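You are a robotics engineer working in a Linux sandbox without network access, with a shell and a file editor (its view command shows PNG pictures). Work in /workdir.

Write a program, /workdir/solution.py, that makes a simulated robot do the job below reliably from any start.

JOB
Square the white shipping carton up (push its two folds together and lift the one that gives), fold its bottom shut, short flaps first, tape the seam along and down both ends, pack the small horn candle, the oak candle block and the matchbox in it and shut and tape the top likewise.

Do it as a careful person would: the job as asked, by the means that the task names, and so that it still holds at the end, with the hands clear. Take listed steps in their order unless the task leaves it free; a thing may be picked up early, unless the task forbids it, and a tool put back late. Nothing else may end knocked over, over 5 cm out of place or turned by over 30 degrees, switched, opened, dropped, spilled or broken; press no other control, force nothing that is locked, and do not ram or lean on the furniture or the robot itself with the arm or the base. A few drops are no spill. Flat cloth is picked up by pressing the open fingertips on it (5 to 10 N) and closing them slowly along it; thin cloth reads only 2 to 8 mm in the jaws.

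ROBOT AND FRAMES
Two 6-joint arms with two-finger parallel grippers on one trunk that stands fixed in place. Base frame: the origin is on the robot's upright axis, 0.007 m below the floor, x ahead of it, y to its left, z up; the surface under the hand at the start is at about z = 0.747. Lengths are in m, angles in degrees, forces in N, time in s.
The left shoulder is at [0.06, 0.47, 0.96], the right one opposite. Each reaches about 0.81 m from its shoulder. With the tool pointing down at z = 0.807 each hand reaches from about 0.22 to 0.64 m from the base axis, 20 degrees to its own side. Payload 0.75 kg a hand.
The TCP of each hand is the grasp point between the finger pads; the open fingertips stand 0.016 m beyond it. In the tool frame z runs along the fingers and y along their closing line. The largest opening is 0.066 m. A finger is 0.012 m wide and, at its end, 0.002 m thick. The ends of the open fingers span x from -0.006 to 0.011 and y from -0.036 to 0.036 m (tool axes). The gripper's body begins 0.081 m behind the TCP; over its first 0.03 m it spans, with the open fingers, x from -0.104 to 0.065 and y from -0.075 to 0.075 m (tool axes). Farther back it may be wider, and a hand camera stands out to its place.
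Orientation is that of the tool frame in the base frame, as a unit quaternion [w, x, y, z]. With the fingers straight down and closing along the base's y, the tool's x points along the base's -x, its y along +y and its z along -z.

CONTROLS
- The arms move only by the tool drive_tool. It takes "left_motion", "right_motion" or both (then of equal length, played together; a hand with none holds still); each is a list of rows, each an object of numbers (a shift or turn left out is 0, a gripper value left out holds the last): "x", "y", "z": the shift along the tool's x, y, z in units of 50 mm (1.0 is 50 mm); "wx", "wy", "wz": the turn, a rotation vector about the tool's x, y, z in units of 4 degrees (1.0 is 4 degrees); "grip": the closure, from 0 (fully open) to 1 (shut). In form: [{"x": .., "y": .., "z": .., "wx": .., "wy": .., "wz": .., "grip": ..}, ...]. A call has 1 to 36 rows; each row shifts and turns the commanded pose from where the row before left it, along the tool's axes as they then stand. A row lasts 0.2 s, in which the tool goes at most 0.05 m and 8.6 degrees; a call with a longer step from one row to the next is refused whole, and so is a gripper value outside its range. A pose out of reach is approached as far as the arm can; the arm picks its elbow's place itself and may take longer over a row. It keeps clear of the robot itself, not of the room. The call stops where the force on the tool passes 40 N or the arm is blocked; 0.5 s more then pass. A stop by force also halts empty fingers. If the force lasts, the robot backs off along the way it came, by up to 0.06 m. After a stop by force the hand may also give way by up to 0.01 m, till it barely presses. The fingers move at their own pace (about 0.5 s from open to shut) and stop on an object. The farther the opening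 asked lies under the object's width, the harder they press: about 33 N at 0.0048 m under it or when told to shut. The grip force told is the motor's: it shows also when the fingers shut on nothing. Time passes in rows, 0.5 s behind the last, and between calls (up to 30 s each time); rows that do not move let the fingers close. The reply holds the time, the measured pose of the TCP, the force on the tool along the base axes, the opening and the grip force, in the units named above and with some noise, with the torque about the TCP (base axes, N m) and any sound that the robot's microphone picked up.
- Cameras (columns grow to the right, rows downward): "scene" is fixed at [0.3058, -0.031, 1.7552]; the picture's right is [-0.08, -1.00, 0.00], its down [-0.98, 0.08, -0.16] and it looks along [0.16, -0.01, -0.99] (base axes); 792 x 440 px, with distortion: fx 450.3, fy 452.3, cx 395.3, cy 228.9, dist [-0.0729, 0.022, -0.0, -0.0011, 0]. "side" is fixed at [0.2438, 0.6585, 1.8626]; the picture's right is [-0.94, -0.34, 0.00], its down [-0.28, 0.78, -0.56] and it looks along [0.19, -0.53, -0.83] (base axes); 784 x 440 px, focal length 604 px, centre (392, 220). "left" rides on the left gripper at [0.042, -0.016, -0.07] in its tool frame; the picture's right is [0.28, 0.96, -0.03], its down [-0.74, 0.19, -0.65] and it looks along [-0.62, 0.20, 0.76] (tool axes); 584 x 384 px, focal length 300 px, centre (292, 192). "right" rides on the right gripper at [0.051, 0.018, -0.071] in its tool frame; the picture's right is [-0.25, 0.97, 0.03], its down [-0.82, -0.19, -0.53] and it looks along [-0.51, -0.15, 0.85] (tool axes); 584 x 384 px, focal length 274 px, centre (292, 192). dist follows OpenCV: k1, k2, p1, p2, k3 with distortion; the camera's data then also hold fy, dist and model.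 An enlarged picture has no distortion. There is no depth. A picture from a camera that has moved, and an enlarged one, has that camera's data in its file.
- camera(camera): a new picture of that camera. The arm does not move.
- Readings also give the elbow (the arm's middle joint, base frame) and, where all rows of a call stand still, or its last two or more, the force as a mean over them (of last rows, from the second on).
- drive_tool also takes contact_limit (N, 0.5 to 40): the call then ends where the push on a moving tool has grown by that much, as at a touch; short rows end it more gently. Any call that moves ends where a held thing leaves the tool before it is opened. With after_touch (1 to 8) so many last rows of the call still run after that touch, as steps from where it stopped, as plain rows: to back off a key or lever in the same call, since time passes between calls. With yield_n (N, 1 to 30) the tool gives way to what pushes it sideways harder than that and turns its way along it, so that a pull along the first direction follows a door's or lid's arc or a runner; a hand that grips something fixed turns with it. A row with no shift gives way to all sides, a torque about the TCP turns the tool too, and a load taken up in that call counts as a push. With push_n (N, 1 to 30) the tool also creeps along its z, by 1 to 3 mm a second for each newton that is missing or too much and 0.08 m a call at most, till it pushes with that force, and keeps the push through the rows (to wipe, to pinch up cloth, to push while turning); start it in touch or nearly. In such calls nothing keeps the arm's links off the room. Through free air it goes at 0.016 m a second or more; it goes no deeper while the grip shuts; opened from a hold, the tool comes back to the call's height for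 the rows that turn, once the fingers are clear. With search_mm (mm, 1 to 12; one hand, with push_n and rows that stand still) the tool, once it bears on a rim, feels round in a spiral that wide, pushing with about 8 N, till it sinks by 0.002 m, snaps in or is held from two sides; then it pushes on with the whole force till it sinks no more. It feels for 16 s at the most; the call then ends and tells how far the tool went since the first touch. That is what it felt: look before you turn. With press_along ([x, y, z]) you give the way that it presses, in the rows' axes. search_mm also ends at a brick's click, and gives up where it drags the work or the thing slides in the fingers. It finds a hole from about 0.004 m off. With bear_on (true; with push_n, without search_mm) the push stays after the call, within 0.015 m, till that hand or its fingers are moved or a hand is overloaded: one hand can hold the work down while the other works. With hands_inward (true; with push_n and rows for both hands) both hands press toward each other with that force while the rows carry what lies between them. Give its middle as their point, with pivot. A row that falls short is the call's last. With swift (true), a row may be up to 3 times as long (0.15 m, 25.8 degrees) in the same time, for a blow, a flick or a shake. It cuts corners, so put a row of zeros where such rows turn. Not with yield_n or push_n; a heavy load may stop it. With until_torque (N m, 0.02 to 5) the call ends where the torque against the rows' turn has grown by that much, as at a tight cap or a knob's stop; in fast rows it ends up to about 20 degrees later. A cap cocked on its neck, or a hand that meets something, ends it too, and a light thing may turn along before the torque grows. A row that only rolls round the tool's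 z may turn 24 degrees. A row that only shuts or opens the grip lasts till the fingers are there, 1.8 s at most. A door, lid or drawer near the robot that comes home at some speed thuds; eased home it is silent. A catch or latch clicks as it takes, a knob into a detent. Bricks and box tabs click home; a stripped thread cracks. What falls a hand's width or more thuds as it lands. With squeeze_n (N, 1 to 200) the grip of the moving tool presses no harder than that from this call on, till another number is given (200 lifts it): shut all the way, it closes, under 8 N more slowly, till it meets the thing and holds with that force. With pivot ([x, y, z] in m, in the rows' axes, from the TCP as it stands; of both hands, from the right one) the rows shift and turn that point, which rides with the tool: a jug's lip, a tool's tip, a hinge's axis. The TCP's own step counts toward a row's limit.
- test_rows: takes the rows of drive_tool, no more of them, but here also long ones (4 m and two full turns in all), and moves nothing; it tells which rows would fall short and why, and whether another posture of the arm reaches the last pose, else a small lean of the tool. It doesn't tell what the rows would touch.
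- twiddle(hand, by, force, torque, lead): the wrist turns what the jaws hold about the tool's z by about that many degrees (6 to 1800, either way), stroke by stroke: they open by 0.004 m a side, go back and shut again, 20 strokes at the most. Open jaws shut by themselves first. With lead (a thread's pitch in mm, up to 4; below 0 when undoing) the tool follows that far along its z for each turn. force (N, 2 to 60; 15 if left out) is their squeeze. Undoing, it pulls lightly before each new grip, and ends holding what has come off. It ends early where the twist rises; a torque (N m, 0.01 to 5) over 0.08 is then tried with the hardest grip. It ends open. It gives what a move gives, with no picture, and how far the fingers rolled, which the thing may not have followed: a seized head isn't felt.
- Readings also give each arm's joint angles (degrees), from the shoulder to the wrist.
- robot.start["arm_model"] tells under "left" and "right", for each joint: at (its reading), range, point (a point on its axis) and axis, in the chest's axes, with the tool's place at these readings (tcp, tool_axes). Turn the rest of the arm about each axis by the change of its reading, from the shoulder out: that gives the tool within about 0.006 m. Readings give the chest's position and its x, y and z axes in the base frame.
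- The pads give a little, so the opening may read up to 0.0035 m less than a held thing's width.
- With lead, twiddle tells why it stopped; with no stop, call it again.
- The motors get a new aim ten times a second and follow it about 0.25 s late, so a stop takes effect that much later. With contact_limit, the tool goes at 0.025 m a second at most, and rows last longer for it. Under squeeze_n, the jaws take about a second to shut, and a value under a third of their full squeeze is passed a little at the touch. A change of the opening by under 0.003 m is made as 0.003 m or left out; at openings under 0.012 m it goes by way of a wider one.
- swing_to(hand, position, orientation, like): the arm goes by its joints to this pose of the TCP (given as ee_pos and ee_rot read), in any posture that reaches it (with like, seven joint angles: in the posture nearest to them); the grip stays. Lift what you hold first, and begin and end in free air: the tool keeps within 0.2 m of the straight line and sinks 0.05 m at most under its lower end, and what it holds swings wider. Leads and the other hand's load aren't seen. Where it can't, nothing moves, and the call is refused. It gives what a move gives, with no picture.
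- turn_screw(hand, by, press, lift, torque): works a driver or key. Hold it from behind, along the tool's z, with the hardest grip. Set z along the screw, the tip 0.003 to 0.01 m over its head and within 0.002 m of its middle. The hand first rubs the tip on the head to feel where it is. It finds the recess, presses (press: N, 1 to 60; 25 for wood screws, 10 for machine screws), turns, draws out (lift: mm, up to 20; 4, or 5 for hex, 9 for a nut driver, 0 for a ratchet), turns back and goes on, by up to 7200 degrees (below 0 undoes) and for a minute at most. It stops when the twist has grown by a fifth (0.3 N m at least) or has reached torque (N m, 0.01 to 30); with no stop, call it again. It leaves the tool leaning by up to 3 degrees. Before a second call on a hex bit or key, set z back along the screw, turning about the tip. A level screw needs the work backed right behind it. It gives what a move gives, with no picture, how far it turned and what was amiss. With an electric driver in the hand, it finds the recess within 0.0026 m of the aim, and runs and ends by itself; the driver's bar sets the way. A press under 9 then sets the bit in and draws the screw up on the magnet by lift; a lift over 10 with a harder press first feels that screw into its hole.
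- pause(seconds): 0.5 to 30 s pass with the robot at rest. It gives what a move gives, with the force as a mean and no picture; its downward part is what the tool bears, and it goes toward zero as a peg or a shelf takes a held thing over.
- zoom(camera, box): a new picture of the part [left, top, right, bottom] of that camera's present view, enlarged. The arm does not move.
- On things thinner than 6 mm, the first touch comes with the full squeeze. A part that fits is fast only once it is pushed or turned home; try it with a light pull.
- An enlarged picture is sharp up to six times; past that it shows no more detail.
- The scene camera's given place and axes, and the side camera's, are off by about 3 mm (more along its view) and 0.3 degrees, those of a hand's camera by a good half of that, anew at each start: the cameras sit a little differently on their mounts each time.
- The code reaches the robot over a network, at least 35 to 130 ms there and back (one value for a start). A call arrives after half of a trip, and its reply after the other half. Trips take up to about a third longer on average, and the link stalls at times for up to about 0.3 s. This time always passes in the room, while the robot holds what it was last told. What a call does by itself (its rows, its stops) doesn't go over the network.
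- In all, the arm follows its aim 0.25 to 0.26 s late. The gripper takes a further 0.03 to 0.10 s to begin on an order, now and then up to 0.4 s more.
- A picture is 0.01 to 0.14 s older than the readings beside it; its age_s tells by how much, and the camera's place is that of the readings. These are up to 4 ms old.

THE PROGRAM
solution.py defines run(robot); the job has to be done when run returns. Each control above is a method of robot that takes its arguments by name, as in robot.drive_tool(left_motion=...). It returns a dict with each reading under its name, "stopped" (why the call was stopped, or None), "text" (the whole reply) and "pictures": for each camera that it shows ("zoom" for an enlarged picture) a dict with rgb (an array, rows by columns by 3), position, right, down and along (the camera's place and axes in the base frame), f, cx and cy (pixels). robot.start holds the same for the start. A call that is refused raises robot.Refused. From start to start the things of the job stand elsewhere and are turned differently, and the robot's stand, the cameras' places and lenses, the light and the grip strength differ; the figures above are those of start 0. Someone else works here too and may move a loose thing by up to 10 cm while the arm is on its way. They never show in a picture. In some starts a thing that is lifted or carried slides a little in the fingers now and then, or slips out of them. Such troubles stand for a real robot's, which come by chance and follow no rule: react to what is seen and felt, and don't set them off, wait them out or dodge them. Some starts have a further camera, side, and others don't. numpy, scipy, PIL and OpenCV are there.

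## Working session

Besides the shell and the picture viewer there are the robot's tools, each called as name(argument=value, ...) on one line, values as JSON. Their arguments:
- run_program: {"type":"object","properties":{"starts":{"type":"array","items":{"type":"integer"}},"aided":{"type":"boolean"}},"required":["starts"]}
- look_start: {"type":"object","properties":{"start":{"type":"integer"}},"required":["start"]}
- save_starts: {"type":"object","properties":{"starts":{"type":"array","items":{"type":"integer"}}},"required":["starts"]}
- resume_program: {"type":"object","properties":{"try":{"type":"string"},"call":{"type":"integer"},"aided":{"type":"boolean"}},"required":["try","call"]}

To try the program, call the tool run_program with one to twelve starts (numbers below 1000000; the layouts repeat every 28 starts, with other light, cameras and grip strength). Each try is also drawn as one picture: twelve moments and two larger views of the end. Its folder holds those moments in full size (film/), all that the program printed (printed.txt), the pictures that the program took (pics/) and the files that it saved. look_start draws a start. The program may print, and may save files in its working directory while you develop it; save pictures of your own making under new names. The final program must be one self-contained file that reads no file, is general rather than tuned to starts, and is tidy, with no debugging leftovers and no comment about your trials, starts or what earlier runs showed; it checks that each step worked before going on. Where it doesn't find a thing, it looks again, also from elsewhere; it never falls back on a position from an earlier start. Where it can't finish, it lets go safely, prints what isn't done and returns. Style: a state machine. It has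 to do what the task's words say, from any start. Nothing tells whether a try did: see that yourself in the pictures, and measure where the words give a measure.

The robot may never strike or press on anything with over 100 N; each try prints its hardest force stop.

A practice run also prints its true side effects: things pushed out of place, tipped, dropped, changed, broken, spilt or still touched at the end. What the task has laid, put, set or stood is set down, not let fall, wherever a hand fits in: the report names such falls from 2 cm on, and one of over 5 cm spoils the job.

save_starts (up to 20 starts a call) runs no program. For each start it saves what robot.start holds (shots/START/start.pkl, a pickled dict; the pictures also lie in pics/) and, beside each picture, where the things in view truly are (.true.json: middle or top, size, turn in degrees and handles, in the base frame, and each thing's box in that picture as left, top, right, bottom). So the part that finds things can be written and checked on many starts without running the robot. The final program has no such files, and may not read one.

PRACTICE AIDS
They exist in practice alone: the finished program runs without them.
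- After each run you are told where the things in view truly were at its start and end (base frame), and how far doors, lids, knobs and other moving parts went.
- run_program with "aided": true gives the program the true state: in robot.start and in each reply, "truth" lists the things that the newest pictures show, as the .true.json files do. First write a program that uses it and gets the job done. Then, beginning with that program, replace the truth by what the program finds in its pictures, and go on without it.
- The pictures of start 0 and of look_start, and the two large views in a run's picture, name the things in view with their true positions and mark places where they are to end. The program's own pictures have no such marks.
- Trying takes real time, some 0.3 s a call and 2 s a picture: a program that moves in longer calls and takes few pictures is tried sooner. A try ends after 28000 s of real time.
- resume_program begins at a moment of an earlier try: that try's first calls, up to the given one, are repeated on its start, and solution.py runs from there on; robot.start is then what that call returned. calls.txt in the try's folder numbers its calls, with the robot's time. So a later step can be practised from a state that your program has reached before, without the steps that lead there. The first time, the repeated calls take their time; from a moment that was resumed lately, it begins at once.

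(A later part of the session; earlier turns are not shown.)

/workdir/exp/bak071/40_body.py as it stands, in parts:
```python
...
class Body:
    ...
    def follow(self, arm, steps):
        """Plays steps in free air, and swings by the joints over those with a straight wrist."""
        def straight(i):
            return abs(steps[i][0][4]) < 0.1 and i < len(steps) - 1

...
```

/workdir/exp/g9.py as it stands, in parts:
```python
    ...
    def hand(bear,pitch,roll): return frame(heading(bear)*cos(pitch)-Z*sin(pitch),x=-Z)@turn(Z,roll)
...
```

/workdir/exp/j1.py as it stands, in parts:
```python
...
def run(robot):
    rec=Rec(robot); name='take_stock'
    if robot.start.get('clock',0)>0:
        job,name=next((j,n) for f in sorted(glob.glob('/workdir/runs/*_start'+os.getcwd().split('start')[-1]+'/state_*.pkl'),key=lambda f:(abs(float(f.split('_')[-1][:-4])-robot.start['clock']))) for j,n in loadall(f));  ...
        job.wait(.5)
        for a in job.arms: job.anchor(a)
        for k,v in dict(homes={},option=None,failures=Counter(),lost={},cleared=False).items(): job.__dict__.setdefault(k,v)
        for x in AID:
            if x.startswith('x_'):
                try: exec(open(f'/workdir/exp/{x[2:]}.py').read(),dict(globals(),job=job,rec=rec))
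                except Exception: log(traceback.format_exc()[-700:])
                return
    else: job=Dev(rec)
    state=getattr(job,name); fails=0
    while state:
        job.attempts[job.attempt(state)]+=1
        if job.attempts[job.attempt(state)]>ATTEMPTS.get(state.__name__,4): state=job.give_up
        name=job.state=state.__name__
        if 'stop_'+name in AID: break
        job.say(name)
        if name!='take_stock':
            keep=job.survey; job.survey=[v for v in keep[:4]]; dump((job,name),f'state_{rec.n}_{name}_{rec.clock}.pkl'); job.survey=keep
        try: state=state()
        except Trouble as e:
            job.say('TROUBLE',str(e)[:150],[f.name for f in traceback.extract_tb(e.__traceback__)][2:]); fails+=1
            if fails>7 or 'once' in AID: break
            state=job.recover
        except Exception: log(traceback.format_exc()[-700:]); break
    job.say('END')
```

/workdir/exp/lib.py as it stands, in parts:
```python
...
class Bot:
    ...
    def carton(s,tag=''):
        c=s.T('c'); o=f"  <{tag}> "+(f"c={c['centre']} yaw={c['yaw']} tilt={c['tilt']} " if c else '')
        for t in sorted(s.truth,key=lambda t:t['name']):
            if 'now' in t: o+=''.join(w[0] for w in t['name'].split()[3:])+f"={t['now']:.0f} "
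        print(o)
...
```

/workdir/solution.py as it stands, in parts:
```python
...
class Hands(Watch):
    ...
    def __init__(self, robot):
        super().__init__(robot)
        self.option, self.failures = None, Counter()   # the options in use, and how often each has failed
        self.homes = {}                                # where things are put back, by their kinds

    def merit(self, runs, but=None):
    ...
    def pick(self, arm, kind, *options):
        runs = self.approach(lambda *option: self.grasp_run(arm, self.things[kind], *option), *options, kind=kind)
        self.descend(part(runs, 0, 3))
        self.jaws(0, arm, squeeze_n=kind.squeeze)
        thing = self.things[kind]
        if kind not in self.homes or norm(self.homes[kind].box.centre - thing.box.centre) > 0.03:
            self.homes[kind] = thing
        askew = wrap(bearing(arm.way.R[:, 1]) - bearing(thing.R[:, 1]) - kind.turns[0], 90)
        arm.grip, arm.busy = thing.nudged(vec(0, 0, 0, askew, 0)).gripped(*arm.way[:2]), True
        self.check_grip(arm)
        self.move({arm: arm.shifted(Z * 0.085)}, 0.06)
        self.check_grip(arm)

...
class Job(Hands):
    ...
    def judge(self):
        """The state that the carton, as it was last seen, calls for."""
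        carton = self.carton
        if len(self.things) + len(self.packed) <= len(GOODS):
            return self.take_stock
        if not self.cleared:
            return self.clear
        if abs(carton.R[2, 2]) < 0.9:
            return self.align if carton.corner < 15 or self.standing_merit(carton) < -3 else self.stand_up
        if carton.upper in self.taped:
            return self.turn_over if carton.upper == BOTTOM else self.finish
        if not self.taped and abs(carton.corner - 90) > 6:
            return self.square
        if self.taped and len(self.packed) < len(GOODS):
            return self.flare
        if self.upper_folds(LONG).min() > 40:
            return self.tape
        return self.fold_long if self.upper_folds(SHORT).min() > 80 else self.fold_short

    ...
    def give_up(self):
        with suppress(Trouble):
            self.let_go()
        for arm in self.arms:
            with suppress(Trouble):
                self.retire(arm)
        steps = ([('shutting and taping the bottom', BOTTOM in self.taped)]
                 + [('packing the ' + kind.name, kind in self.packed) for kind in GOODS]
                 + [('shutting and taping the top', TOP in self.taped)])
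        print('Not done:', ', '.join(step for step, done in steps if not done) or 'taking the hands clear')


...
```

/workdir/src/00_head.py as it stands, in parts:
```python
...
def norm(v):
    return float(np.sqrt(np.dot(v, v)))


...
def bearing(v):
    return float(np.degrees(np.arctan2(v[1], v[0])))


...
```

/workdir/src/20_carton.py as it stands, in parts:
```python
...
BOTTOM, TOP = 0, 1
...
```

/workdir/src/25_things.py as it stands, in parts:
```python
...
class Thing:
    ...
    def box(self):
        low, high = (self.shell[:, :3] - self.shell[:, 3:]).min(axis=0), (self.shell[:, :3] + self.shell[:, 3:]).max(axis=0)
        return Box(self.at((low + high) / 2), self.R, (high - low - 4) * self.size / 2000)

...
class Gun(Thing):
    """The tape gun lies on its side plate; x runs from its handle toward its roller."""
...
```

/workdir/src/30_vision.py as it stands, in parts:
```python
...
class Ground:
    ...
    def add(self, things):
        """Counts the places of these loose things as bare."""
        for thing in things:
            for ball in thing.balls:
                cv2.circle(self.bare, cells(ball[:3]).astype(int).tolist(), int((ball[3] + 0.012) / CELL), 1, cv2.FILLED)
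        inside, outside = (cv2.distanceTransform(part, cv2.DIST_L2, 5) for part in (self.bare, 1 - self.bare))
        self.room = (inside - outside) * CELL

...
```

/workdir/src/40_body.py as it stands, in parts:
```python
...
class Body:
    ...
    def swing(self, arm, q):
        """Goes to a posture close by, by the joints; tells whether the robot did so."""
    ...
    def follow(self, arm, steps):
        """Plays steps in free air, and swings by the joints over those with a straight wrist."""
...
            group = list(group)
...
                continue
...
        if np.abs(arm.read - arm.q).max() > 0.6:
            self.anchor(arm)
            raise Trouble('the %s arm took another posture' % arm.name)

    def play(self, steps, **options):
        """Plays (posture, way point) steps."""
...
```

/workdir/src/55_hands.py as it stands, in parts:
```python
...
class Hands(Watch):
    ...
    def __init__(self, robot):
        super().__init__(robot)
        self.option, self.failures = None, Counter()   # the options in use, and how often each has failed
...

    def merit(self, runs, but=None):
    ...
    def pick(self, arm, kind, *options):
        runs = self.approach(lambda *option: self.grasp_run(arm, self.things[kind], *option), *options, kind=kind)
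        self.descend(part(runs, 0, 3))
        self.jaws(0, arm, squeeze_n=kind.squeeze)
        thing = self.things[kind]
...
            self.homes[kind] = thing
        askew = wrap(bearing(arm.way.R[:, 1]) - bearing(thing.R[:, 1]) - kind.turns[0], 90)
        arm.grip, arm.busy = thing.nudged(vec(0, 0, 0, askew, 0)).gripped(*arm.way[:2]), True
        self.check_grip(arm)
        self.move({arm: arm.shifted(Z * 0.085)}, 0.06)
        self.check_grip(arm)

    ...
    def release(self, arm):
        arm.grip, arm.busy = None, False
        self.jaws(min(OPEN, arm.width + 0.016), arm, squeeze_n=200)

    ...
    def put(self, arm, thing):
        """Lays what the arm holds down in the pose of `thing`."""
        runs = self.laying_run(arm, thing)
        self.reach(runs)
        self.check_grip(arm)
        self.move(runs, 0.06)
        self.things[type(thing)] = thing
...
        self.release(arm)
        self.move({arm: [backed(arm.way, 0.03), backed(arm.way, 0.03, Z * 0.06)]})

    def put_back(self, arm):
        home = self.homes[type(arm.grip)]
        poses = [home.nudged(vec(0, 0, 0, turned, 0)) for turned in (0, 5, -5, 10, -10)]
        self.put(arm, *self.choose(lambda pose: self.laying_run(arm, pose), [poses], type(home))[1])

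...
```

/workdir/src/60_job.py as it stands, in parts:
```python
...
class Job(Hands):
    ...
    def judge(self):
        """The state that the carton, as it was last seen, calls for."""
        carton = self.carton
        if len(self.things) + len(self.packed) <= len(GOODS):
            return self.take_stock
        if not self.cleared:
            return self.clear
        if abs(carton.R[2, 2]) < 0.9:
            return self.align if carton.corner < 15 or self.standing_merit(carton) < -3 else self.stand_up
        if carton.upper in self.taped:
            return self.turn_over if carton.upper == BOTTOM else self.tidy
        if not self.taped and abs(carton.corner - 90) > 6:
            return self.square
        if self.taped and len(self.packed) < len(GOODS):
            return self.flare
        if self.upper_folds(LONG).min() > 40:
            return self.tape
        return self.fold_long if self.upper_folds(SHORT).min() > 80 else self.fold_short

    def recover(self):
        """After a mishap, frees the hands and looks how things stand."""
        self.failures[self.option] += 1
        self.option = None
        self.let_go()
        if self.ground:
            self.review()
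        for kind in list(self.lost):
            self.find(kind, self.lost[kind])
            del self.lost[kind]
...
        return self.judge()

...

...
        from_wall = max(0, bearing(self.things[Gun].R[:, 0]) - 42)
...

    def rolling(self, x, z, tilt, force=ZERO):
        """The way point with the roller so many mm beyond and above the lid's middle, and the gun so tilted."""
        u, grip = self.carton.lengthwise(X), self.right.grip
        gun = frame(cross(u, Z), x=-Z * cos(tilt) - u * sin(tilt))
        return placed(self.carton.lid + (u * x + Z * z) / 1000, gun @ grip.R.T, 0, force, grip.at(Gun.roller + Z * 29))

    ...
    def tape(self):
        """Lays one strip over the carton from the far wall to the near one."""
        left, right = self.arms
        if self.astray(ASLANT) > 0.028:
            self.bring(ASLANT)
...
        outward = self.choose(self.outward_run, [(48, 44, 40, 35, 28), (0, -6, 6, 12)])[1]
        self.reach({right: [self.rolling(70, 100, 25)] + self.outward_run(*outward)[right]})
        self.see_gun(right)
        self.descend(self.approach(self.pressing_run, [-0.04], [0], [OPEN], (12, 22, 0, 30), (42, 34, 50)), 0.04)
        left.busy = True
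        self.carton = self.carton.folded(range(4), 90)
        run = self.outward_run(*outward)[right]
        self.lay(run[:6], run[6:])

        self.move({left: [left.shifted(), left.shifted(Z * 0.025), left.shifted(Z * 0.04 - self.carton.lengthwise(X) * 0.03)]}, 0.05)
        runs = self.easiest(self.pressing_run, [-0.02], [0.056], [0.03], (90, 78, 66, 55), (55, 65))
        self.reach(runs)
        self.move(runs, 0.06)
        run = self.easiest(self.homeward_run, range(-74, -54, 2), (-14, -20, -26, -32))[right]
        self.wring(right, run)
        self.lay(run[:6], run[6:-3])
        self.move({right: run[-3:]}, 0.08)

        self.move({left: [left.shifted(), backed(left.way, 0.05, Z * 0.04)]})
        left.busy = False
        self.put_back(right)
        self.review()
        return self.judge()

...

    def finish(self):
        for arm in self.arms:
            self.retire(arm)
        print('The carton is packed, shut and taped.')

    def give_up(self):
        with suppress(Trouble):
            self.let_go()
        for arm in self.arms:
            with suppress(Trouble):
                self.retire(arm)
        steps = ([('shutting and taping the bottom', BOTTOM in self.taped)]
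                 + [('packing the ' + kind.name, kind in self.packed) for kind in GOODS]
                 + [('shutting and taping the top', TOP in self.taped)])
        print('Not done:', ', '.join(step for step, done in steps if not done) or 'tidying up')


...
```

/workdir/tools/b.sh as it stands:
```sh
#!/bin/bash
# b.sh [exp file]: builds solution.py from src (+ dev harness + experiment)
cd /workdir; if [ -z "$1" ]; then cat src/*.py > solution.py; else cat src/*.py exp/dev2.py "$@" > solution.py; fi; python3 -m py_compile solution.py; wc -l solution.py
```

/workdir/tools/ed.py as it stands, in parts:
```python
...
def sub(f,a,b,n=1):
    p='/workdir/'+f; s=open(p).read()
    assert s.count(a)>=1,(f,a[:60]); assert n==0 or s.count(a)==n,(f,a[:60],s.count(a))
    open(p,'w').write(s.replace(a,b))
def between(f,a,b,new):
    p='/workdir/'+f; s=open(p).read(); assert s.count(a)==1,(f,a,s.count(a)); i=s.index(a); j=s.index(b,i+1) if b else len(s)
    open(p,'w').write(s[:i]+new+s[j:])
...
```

View /workdir/runs/071_start223/film.png

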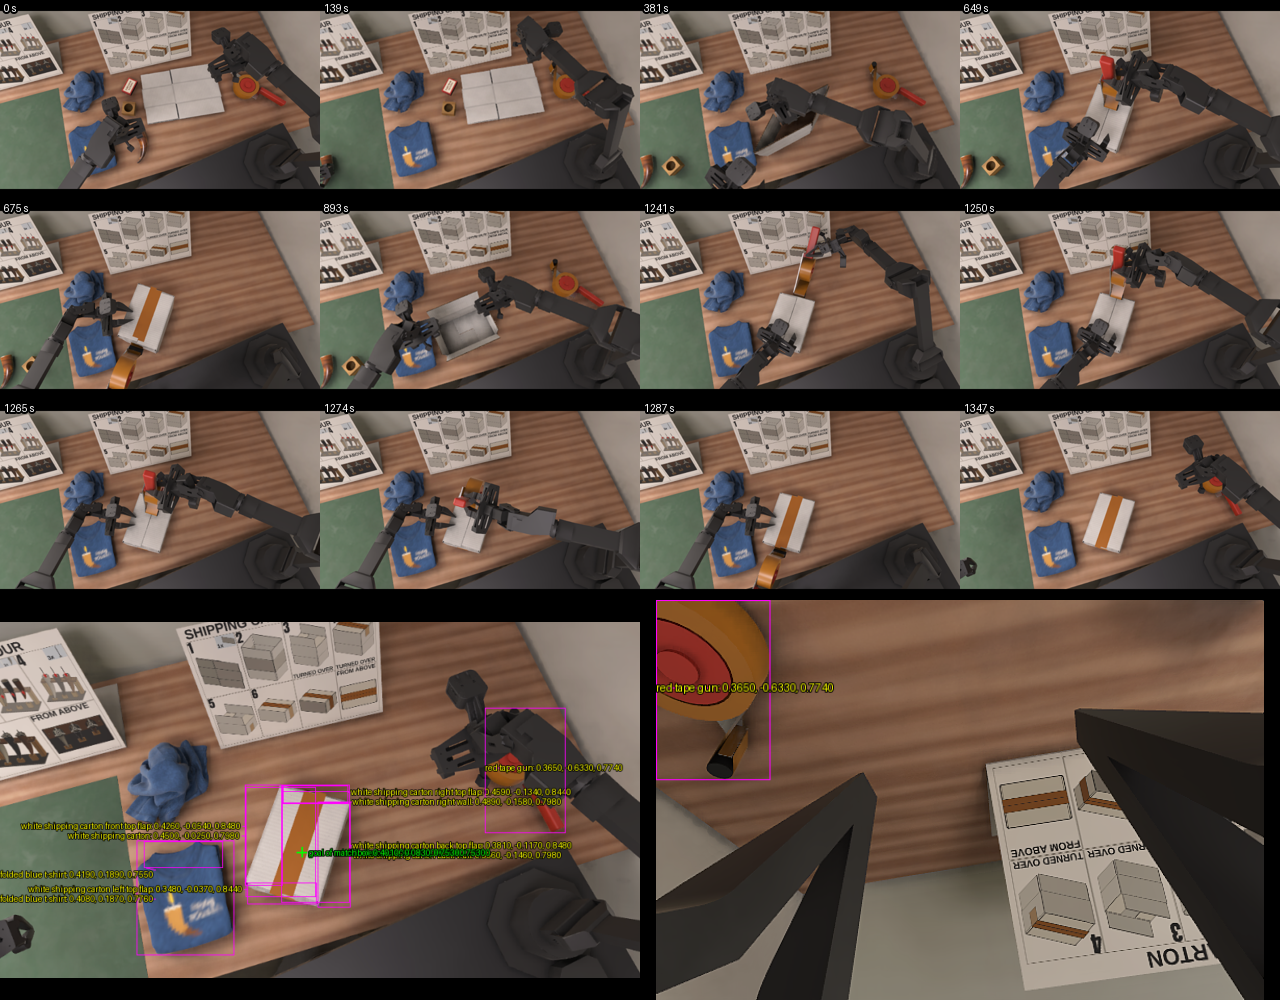

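```bash
cd /workdir && cat > /tmp/e.py <<'E'
exec(open('/workdir/tools/ed.py').read())
between(B,"        def straight(i):\n","        if np.abs(arm.read - arm.q).max() > 0.6:",'''        skipped = []
        for straight, group in itertools.groupby(steps, lambda step: abs(step[0][4]) < 0.1 and step is not steps[-1]):
            group = list(group)
            if straight:
                skipped = group
                continue
            if skipped and not self.swing(arm, group[0][0]):
                for q, _ in skipped + group[:1]:
                    self.swing(arm, q)
            self.play({arm: group})
''')
sub(N,'''        self.homes = {}                                # where things are put back, by their kinds
''','''        self.homes, self.dropped = {}, set()           # by their kinds: where things belong, and which fell
''')
sub(N,'''        if kind not in self.homes or norm(self.homes[kind].box.centre - thing.box.centre) > 0.03:
            self.homes[kind] = thing
''','''        if kind not in self.dropped and norm(self.homes.setdefault(kind, thing).box.centre - thing.box.centre) > 0.03:
            self.homes[kind] = thing
''')
sub(N,'''        self.things[type(thing)] = thing
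        self.release(arm)
''','''        self.things[type(thing)] = thing
        self.dropped.discard(type(thing))
        self.release(arm)
''')
sub(J,'''            del self.lost[kind]
''','''            del self.lost[kind]
            self.dropped.add(kind)
''')
sub(J,'''        from_wall = max(0, bearing(self.things[Gun].R[:, 0]) - 42)
        self.pick(right, Gun, sorted((0, 5, -5, 10, -10), key=lambda turned: abs(turned + from_wall)), [Gun.lean])
''','''        self.take_gun()
''')
sub(J,'''    def rolling(self, x, z''','''    def take_gun(self):
        from_wall = max(0, bearing(self.things[Gun].R[:, 0]) - 42)
        self.pick(self.right, Gun, sorted((0, 5, -5, 10, -10), key=lambda turned: abs(turned + from_wall)), [Gun.lean])

    def rolling(self, x, z''')
sub(J,'''    def finish(self):
''','''    def tidy(self):
        """Puts the gun back if it has slipped from the hand."""
        if Gun in self.dropped and np.abs(self.things[Gun].balls - self.homes[Gun].balls).max() > 0.03:
            self.take_gun()
            self.put_back(self.right)
        return self.finish

    def finish(self):
''')
sub(J,"if carton.upper == BOTTOM else self.finish","if carton.upper == BOTTOM else self.tidy")
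sub(J,"or 'taking the hands clear')","or 'tidying up')")
E
cat tools/ed.py; python3 /tmp/e.py; sed -n '/def follow/,/def play/p' src/40_body.py
```

```text
import re
def sub(f,a,b,n=1):
    p='/workdir/'+f; s=open(p).read()
    assert s.count(a)>=1,(f,a[:60]); assert n==0 or s.count(a)==n,(f,a[:60],s.count(a))
    open(p,'w').write(s.replace(a,b))
def between(f,a,b,new):
    p='/workdir/'+f; s=open(p).read(); assert s.count(a)==1,(f,a,s.count(a)); i=s.index(a); j=s.index(b,i+1) if b else len(s)
    open(p,'w').write(s[:i]+new+s[j:])
H,M,C,T,V,B,W,N,J=['src/'+x+'.py' for x in('00_head','10_motion','20_carton','25_things','30_vision','40_body','50_watch','55_hands','60_job')]
    def follow(self, arm, steps):
        """Plays steps in free air, and swings by the joints over those with a straight wrist."""
        skipped = []
        for straight, group in itertools.groupby(steps, lambda step: abs(step[0][4]) < 0.1 and step is not steps[-1]):
            group = list(group)
            if straight:
                skipped = group
                continue
            if skipped and not self.swing(arm, group[0][0]):
                for q, _ in skipped + group[:1]:
                    self.swing(arm, q)
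            self.play({arm: group})
        if np.abs(arm.read - arm.q).max() > 0.6:
            self.anchor(arm)
            raise Trouble('the %s arm took another posture' % arm.name)

    def play(self, steps, **options):
```

```bash
cd /workdir && cat > /tmp/e.py <<'E'
exec(open('/workdir/tools/ed.py').read())
sub(N,'''        self.homes, self.dropped = {}, set()           # by their kinds: where things belong, and which fell
''','''        self.homes, self.strays = {}, set()            # by their kinds: where things belong, and which have to go back
''')
sub(N,'self.dropped','self.strays',0)
sub(J,'''            self.dropped.add(kind)
''','')
sub(J,'''        for kind in list(self.lost):
''','''        self.strays |= {Gun} & set(self.lost)
        for kind in list(self.lost):
''')
sub(J,'self.dropped','self.strays',0)
sub('exp/j1.py','dict(homes={},','dict(homes={},strays=set(),')
E
python3 /tmp/e.py; echo probe > exp/aid.txt; bash tools/b.sh exp/j1.py; python3 tools/smoke.py 3 | tail -2; bash tools/dryall.sh; cat tools/dryall.sh; cat exp/dev2.py | head -60
```

```text
2588 solution.py
685 t911 END

cd /workdir; python3 tools/dry.py `seq 0 13` > /tmp/a.txt 2>&1 & python3 tools/dry.py `seq 14 27` > /tmp/b.txt 2>&1; wait
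cat /tmp/a.txt /tmp/b.txt | sed -E 's/(align|clear) \{jump: -99\} \[[^]]*\] -?[0-9]+\]( \|)?//g' | grep -vE '^[0-9]+ [0-9]+ s *$' | grep -v 'is packed' | cut -c1-300

import pickle, json, builtins, glob, copy, time, os, io, traceback
from scipy.optimize import least_squares
np.set_printoptions(precision=4, suppress=True, linewidth=220)
def log(*a):
    with open('log.txt','a') as f: builtins.print(*a,file=f)
class _P(pickle.Pickler):
    def persistent_id(s,o):
        if isinstance(o,type) and globals().get(o.__name__) is o: return o.__name__
        if isinstance(o,Rec): return 'ROBOT'
class _U(pickle.Unpickler):
    def persistent_load(s,n): return globals().get(n)
def dump(o,name):
    with open(name,'ab') as f: _P(f).dump(o)
def loadall(name):
    o=[]
    with open(name,'rb') as f:
        while 1:
            try: o.append(_U(f).load())
            except EOFError: return o
def unpack(r):
    return dict(r,pictures={n:dict(p,rgb=cv2.imdecode(p['rgb'],1)) for n,p in r['pictures'].items()})
class Rec:
    """records every call; keeps the newest truth"""
    def __init__(s,robot):
        s.robot=robot; s.start=robot.start; s.Refused=robot.Refused; s.truth={}; s.clock=0; s.n=0; s.note('start',{},robot.start)
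    def note(s,name,kw,r):
        s.clock=r.get('clock',s.clock)
        for t in r.get('truth') or []: s.truth[t['name'].replace('white shipping carton','').strip() or 'c']=dict(t,at=s.n)
        if name in('drive_tool','swing_to'): s.moved=s.n
        if r.get('stopped') and 'contact_limit' not in kw: log('STOPPED',s.n,s.clock,r['stopped'][:130])
        ex=[l for l in r['text'].split('\n') if l.strip() and not l.startswith(('left_','right_','chest','clock','stop','taken')) and 'joints allow' not in l and 'cx and cy' not in l]
        if ex and name!='start': log('  !',s.n,' | '.join(ex)[:200])
        if not isinstance(s.robot,Replay):
            dump((name,{k:v for k,v in kw.items() if 'motion' not in k},dict(r,pictures={n:dict(p,rgb=cv2.imencode('.png',np.asarray(p['rgb']),[16,1])[1]) for n,p in (r.get('pictures') or {}).items()})),'rec.pkl')
    def __getattr__(s,name):
        if name=='moved': return 0
        if name.startswith('__'): raise AttributeError(name)
        def call(**kw):
            try: r=getattr(s.robot,name)(**kw)
            except s.Refused as e: log('  REFUSED',name,str(e)[:260],np.round(kw.get('like',[])).tolist()); raise
            s.n+=1; s.note(name,kw,r); return r
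        return call
class Replay:
    replay=True
    class Refused(Exception): pass
    def __init__(s,folder,at=1): s.L=loadall(folder+'/rec.pkl'); s.start=unpack(s.L[0][2]); s.i=at
    def __getattr__(s,name):
        def call(**kw):
            n,_,r=s.L[s.i]; assert n==name,(s.i,n,name); s.i+=1; return unpack(r)
        return call
WN=['front','right','back','left']
def truecarton(rec,guess):
    T={n:t for n,t in rec.truth.items() if t['at']>rec.moved}
    names=['c','right wall','back wall','left wall']+[f'{w} {e} flap' for e in('bottom','top') for w in WN]
    if sum(n in T for n in names)<3: return None
    folds=guess.folds.copy(); th=guess.corner
    for i,n in enumerate(names):
        if n in T and i>3: folds.flat[i-4]=T[n]['now']
        elif n in T and i: th=180-T[n]['now'] if i==2 else T[n]['now']
```

```bash
cd /workdir && bash tools/b.sh && mkdir -p exp/bak074 && cp src/*.py exp/bak074/
```

```text
2407 solution.py
```

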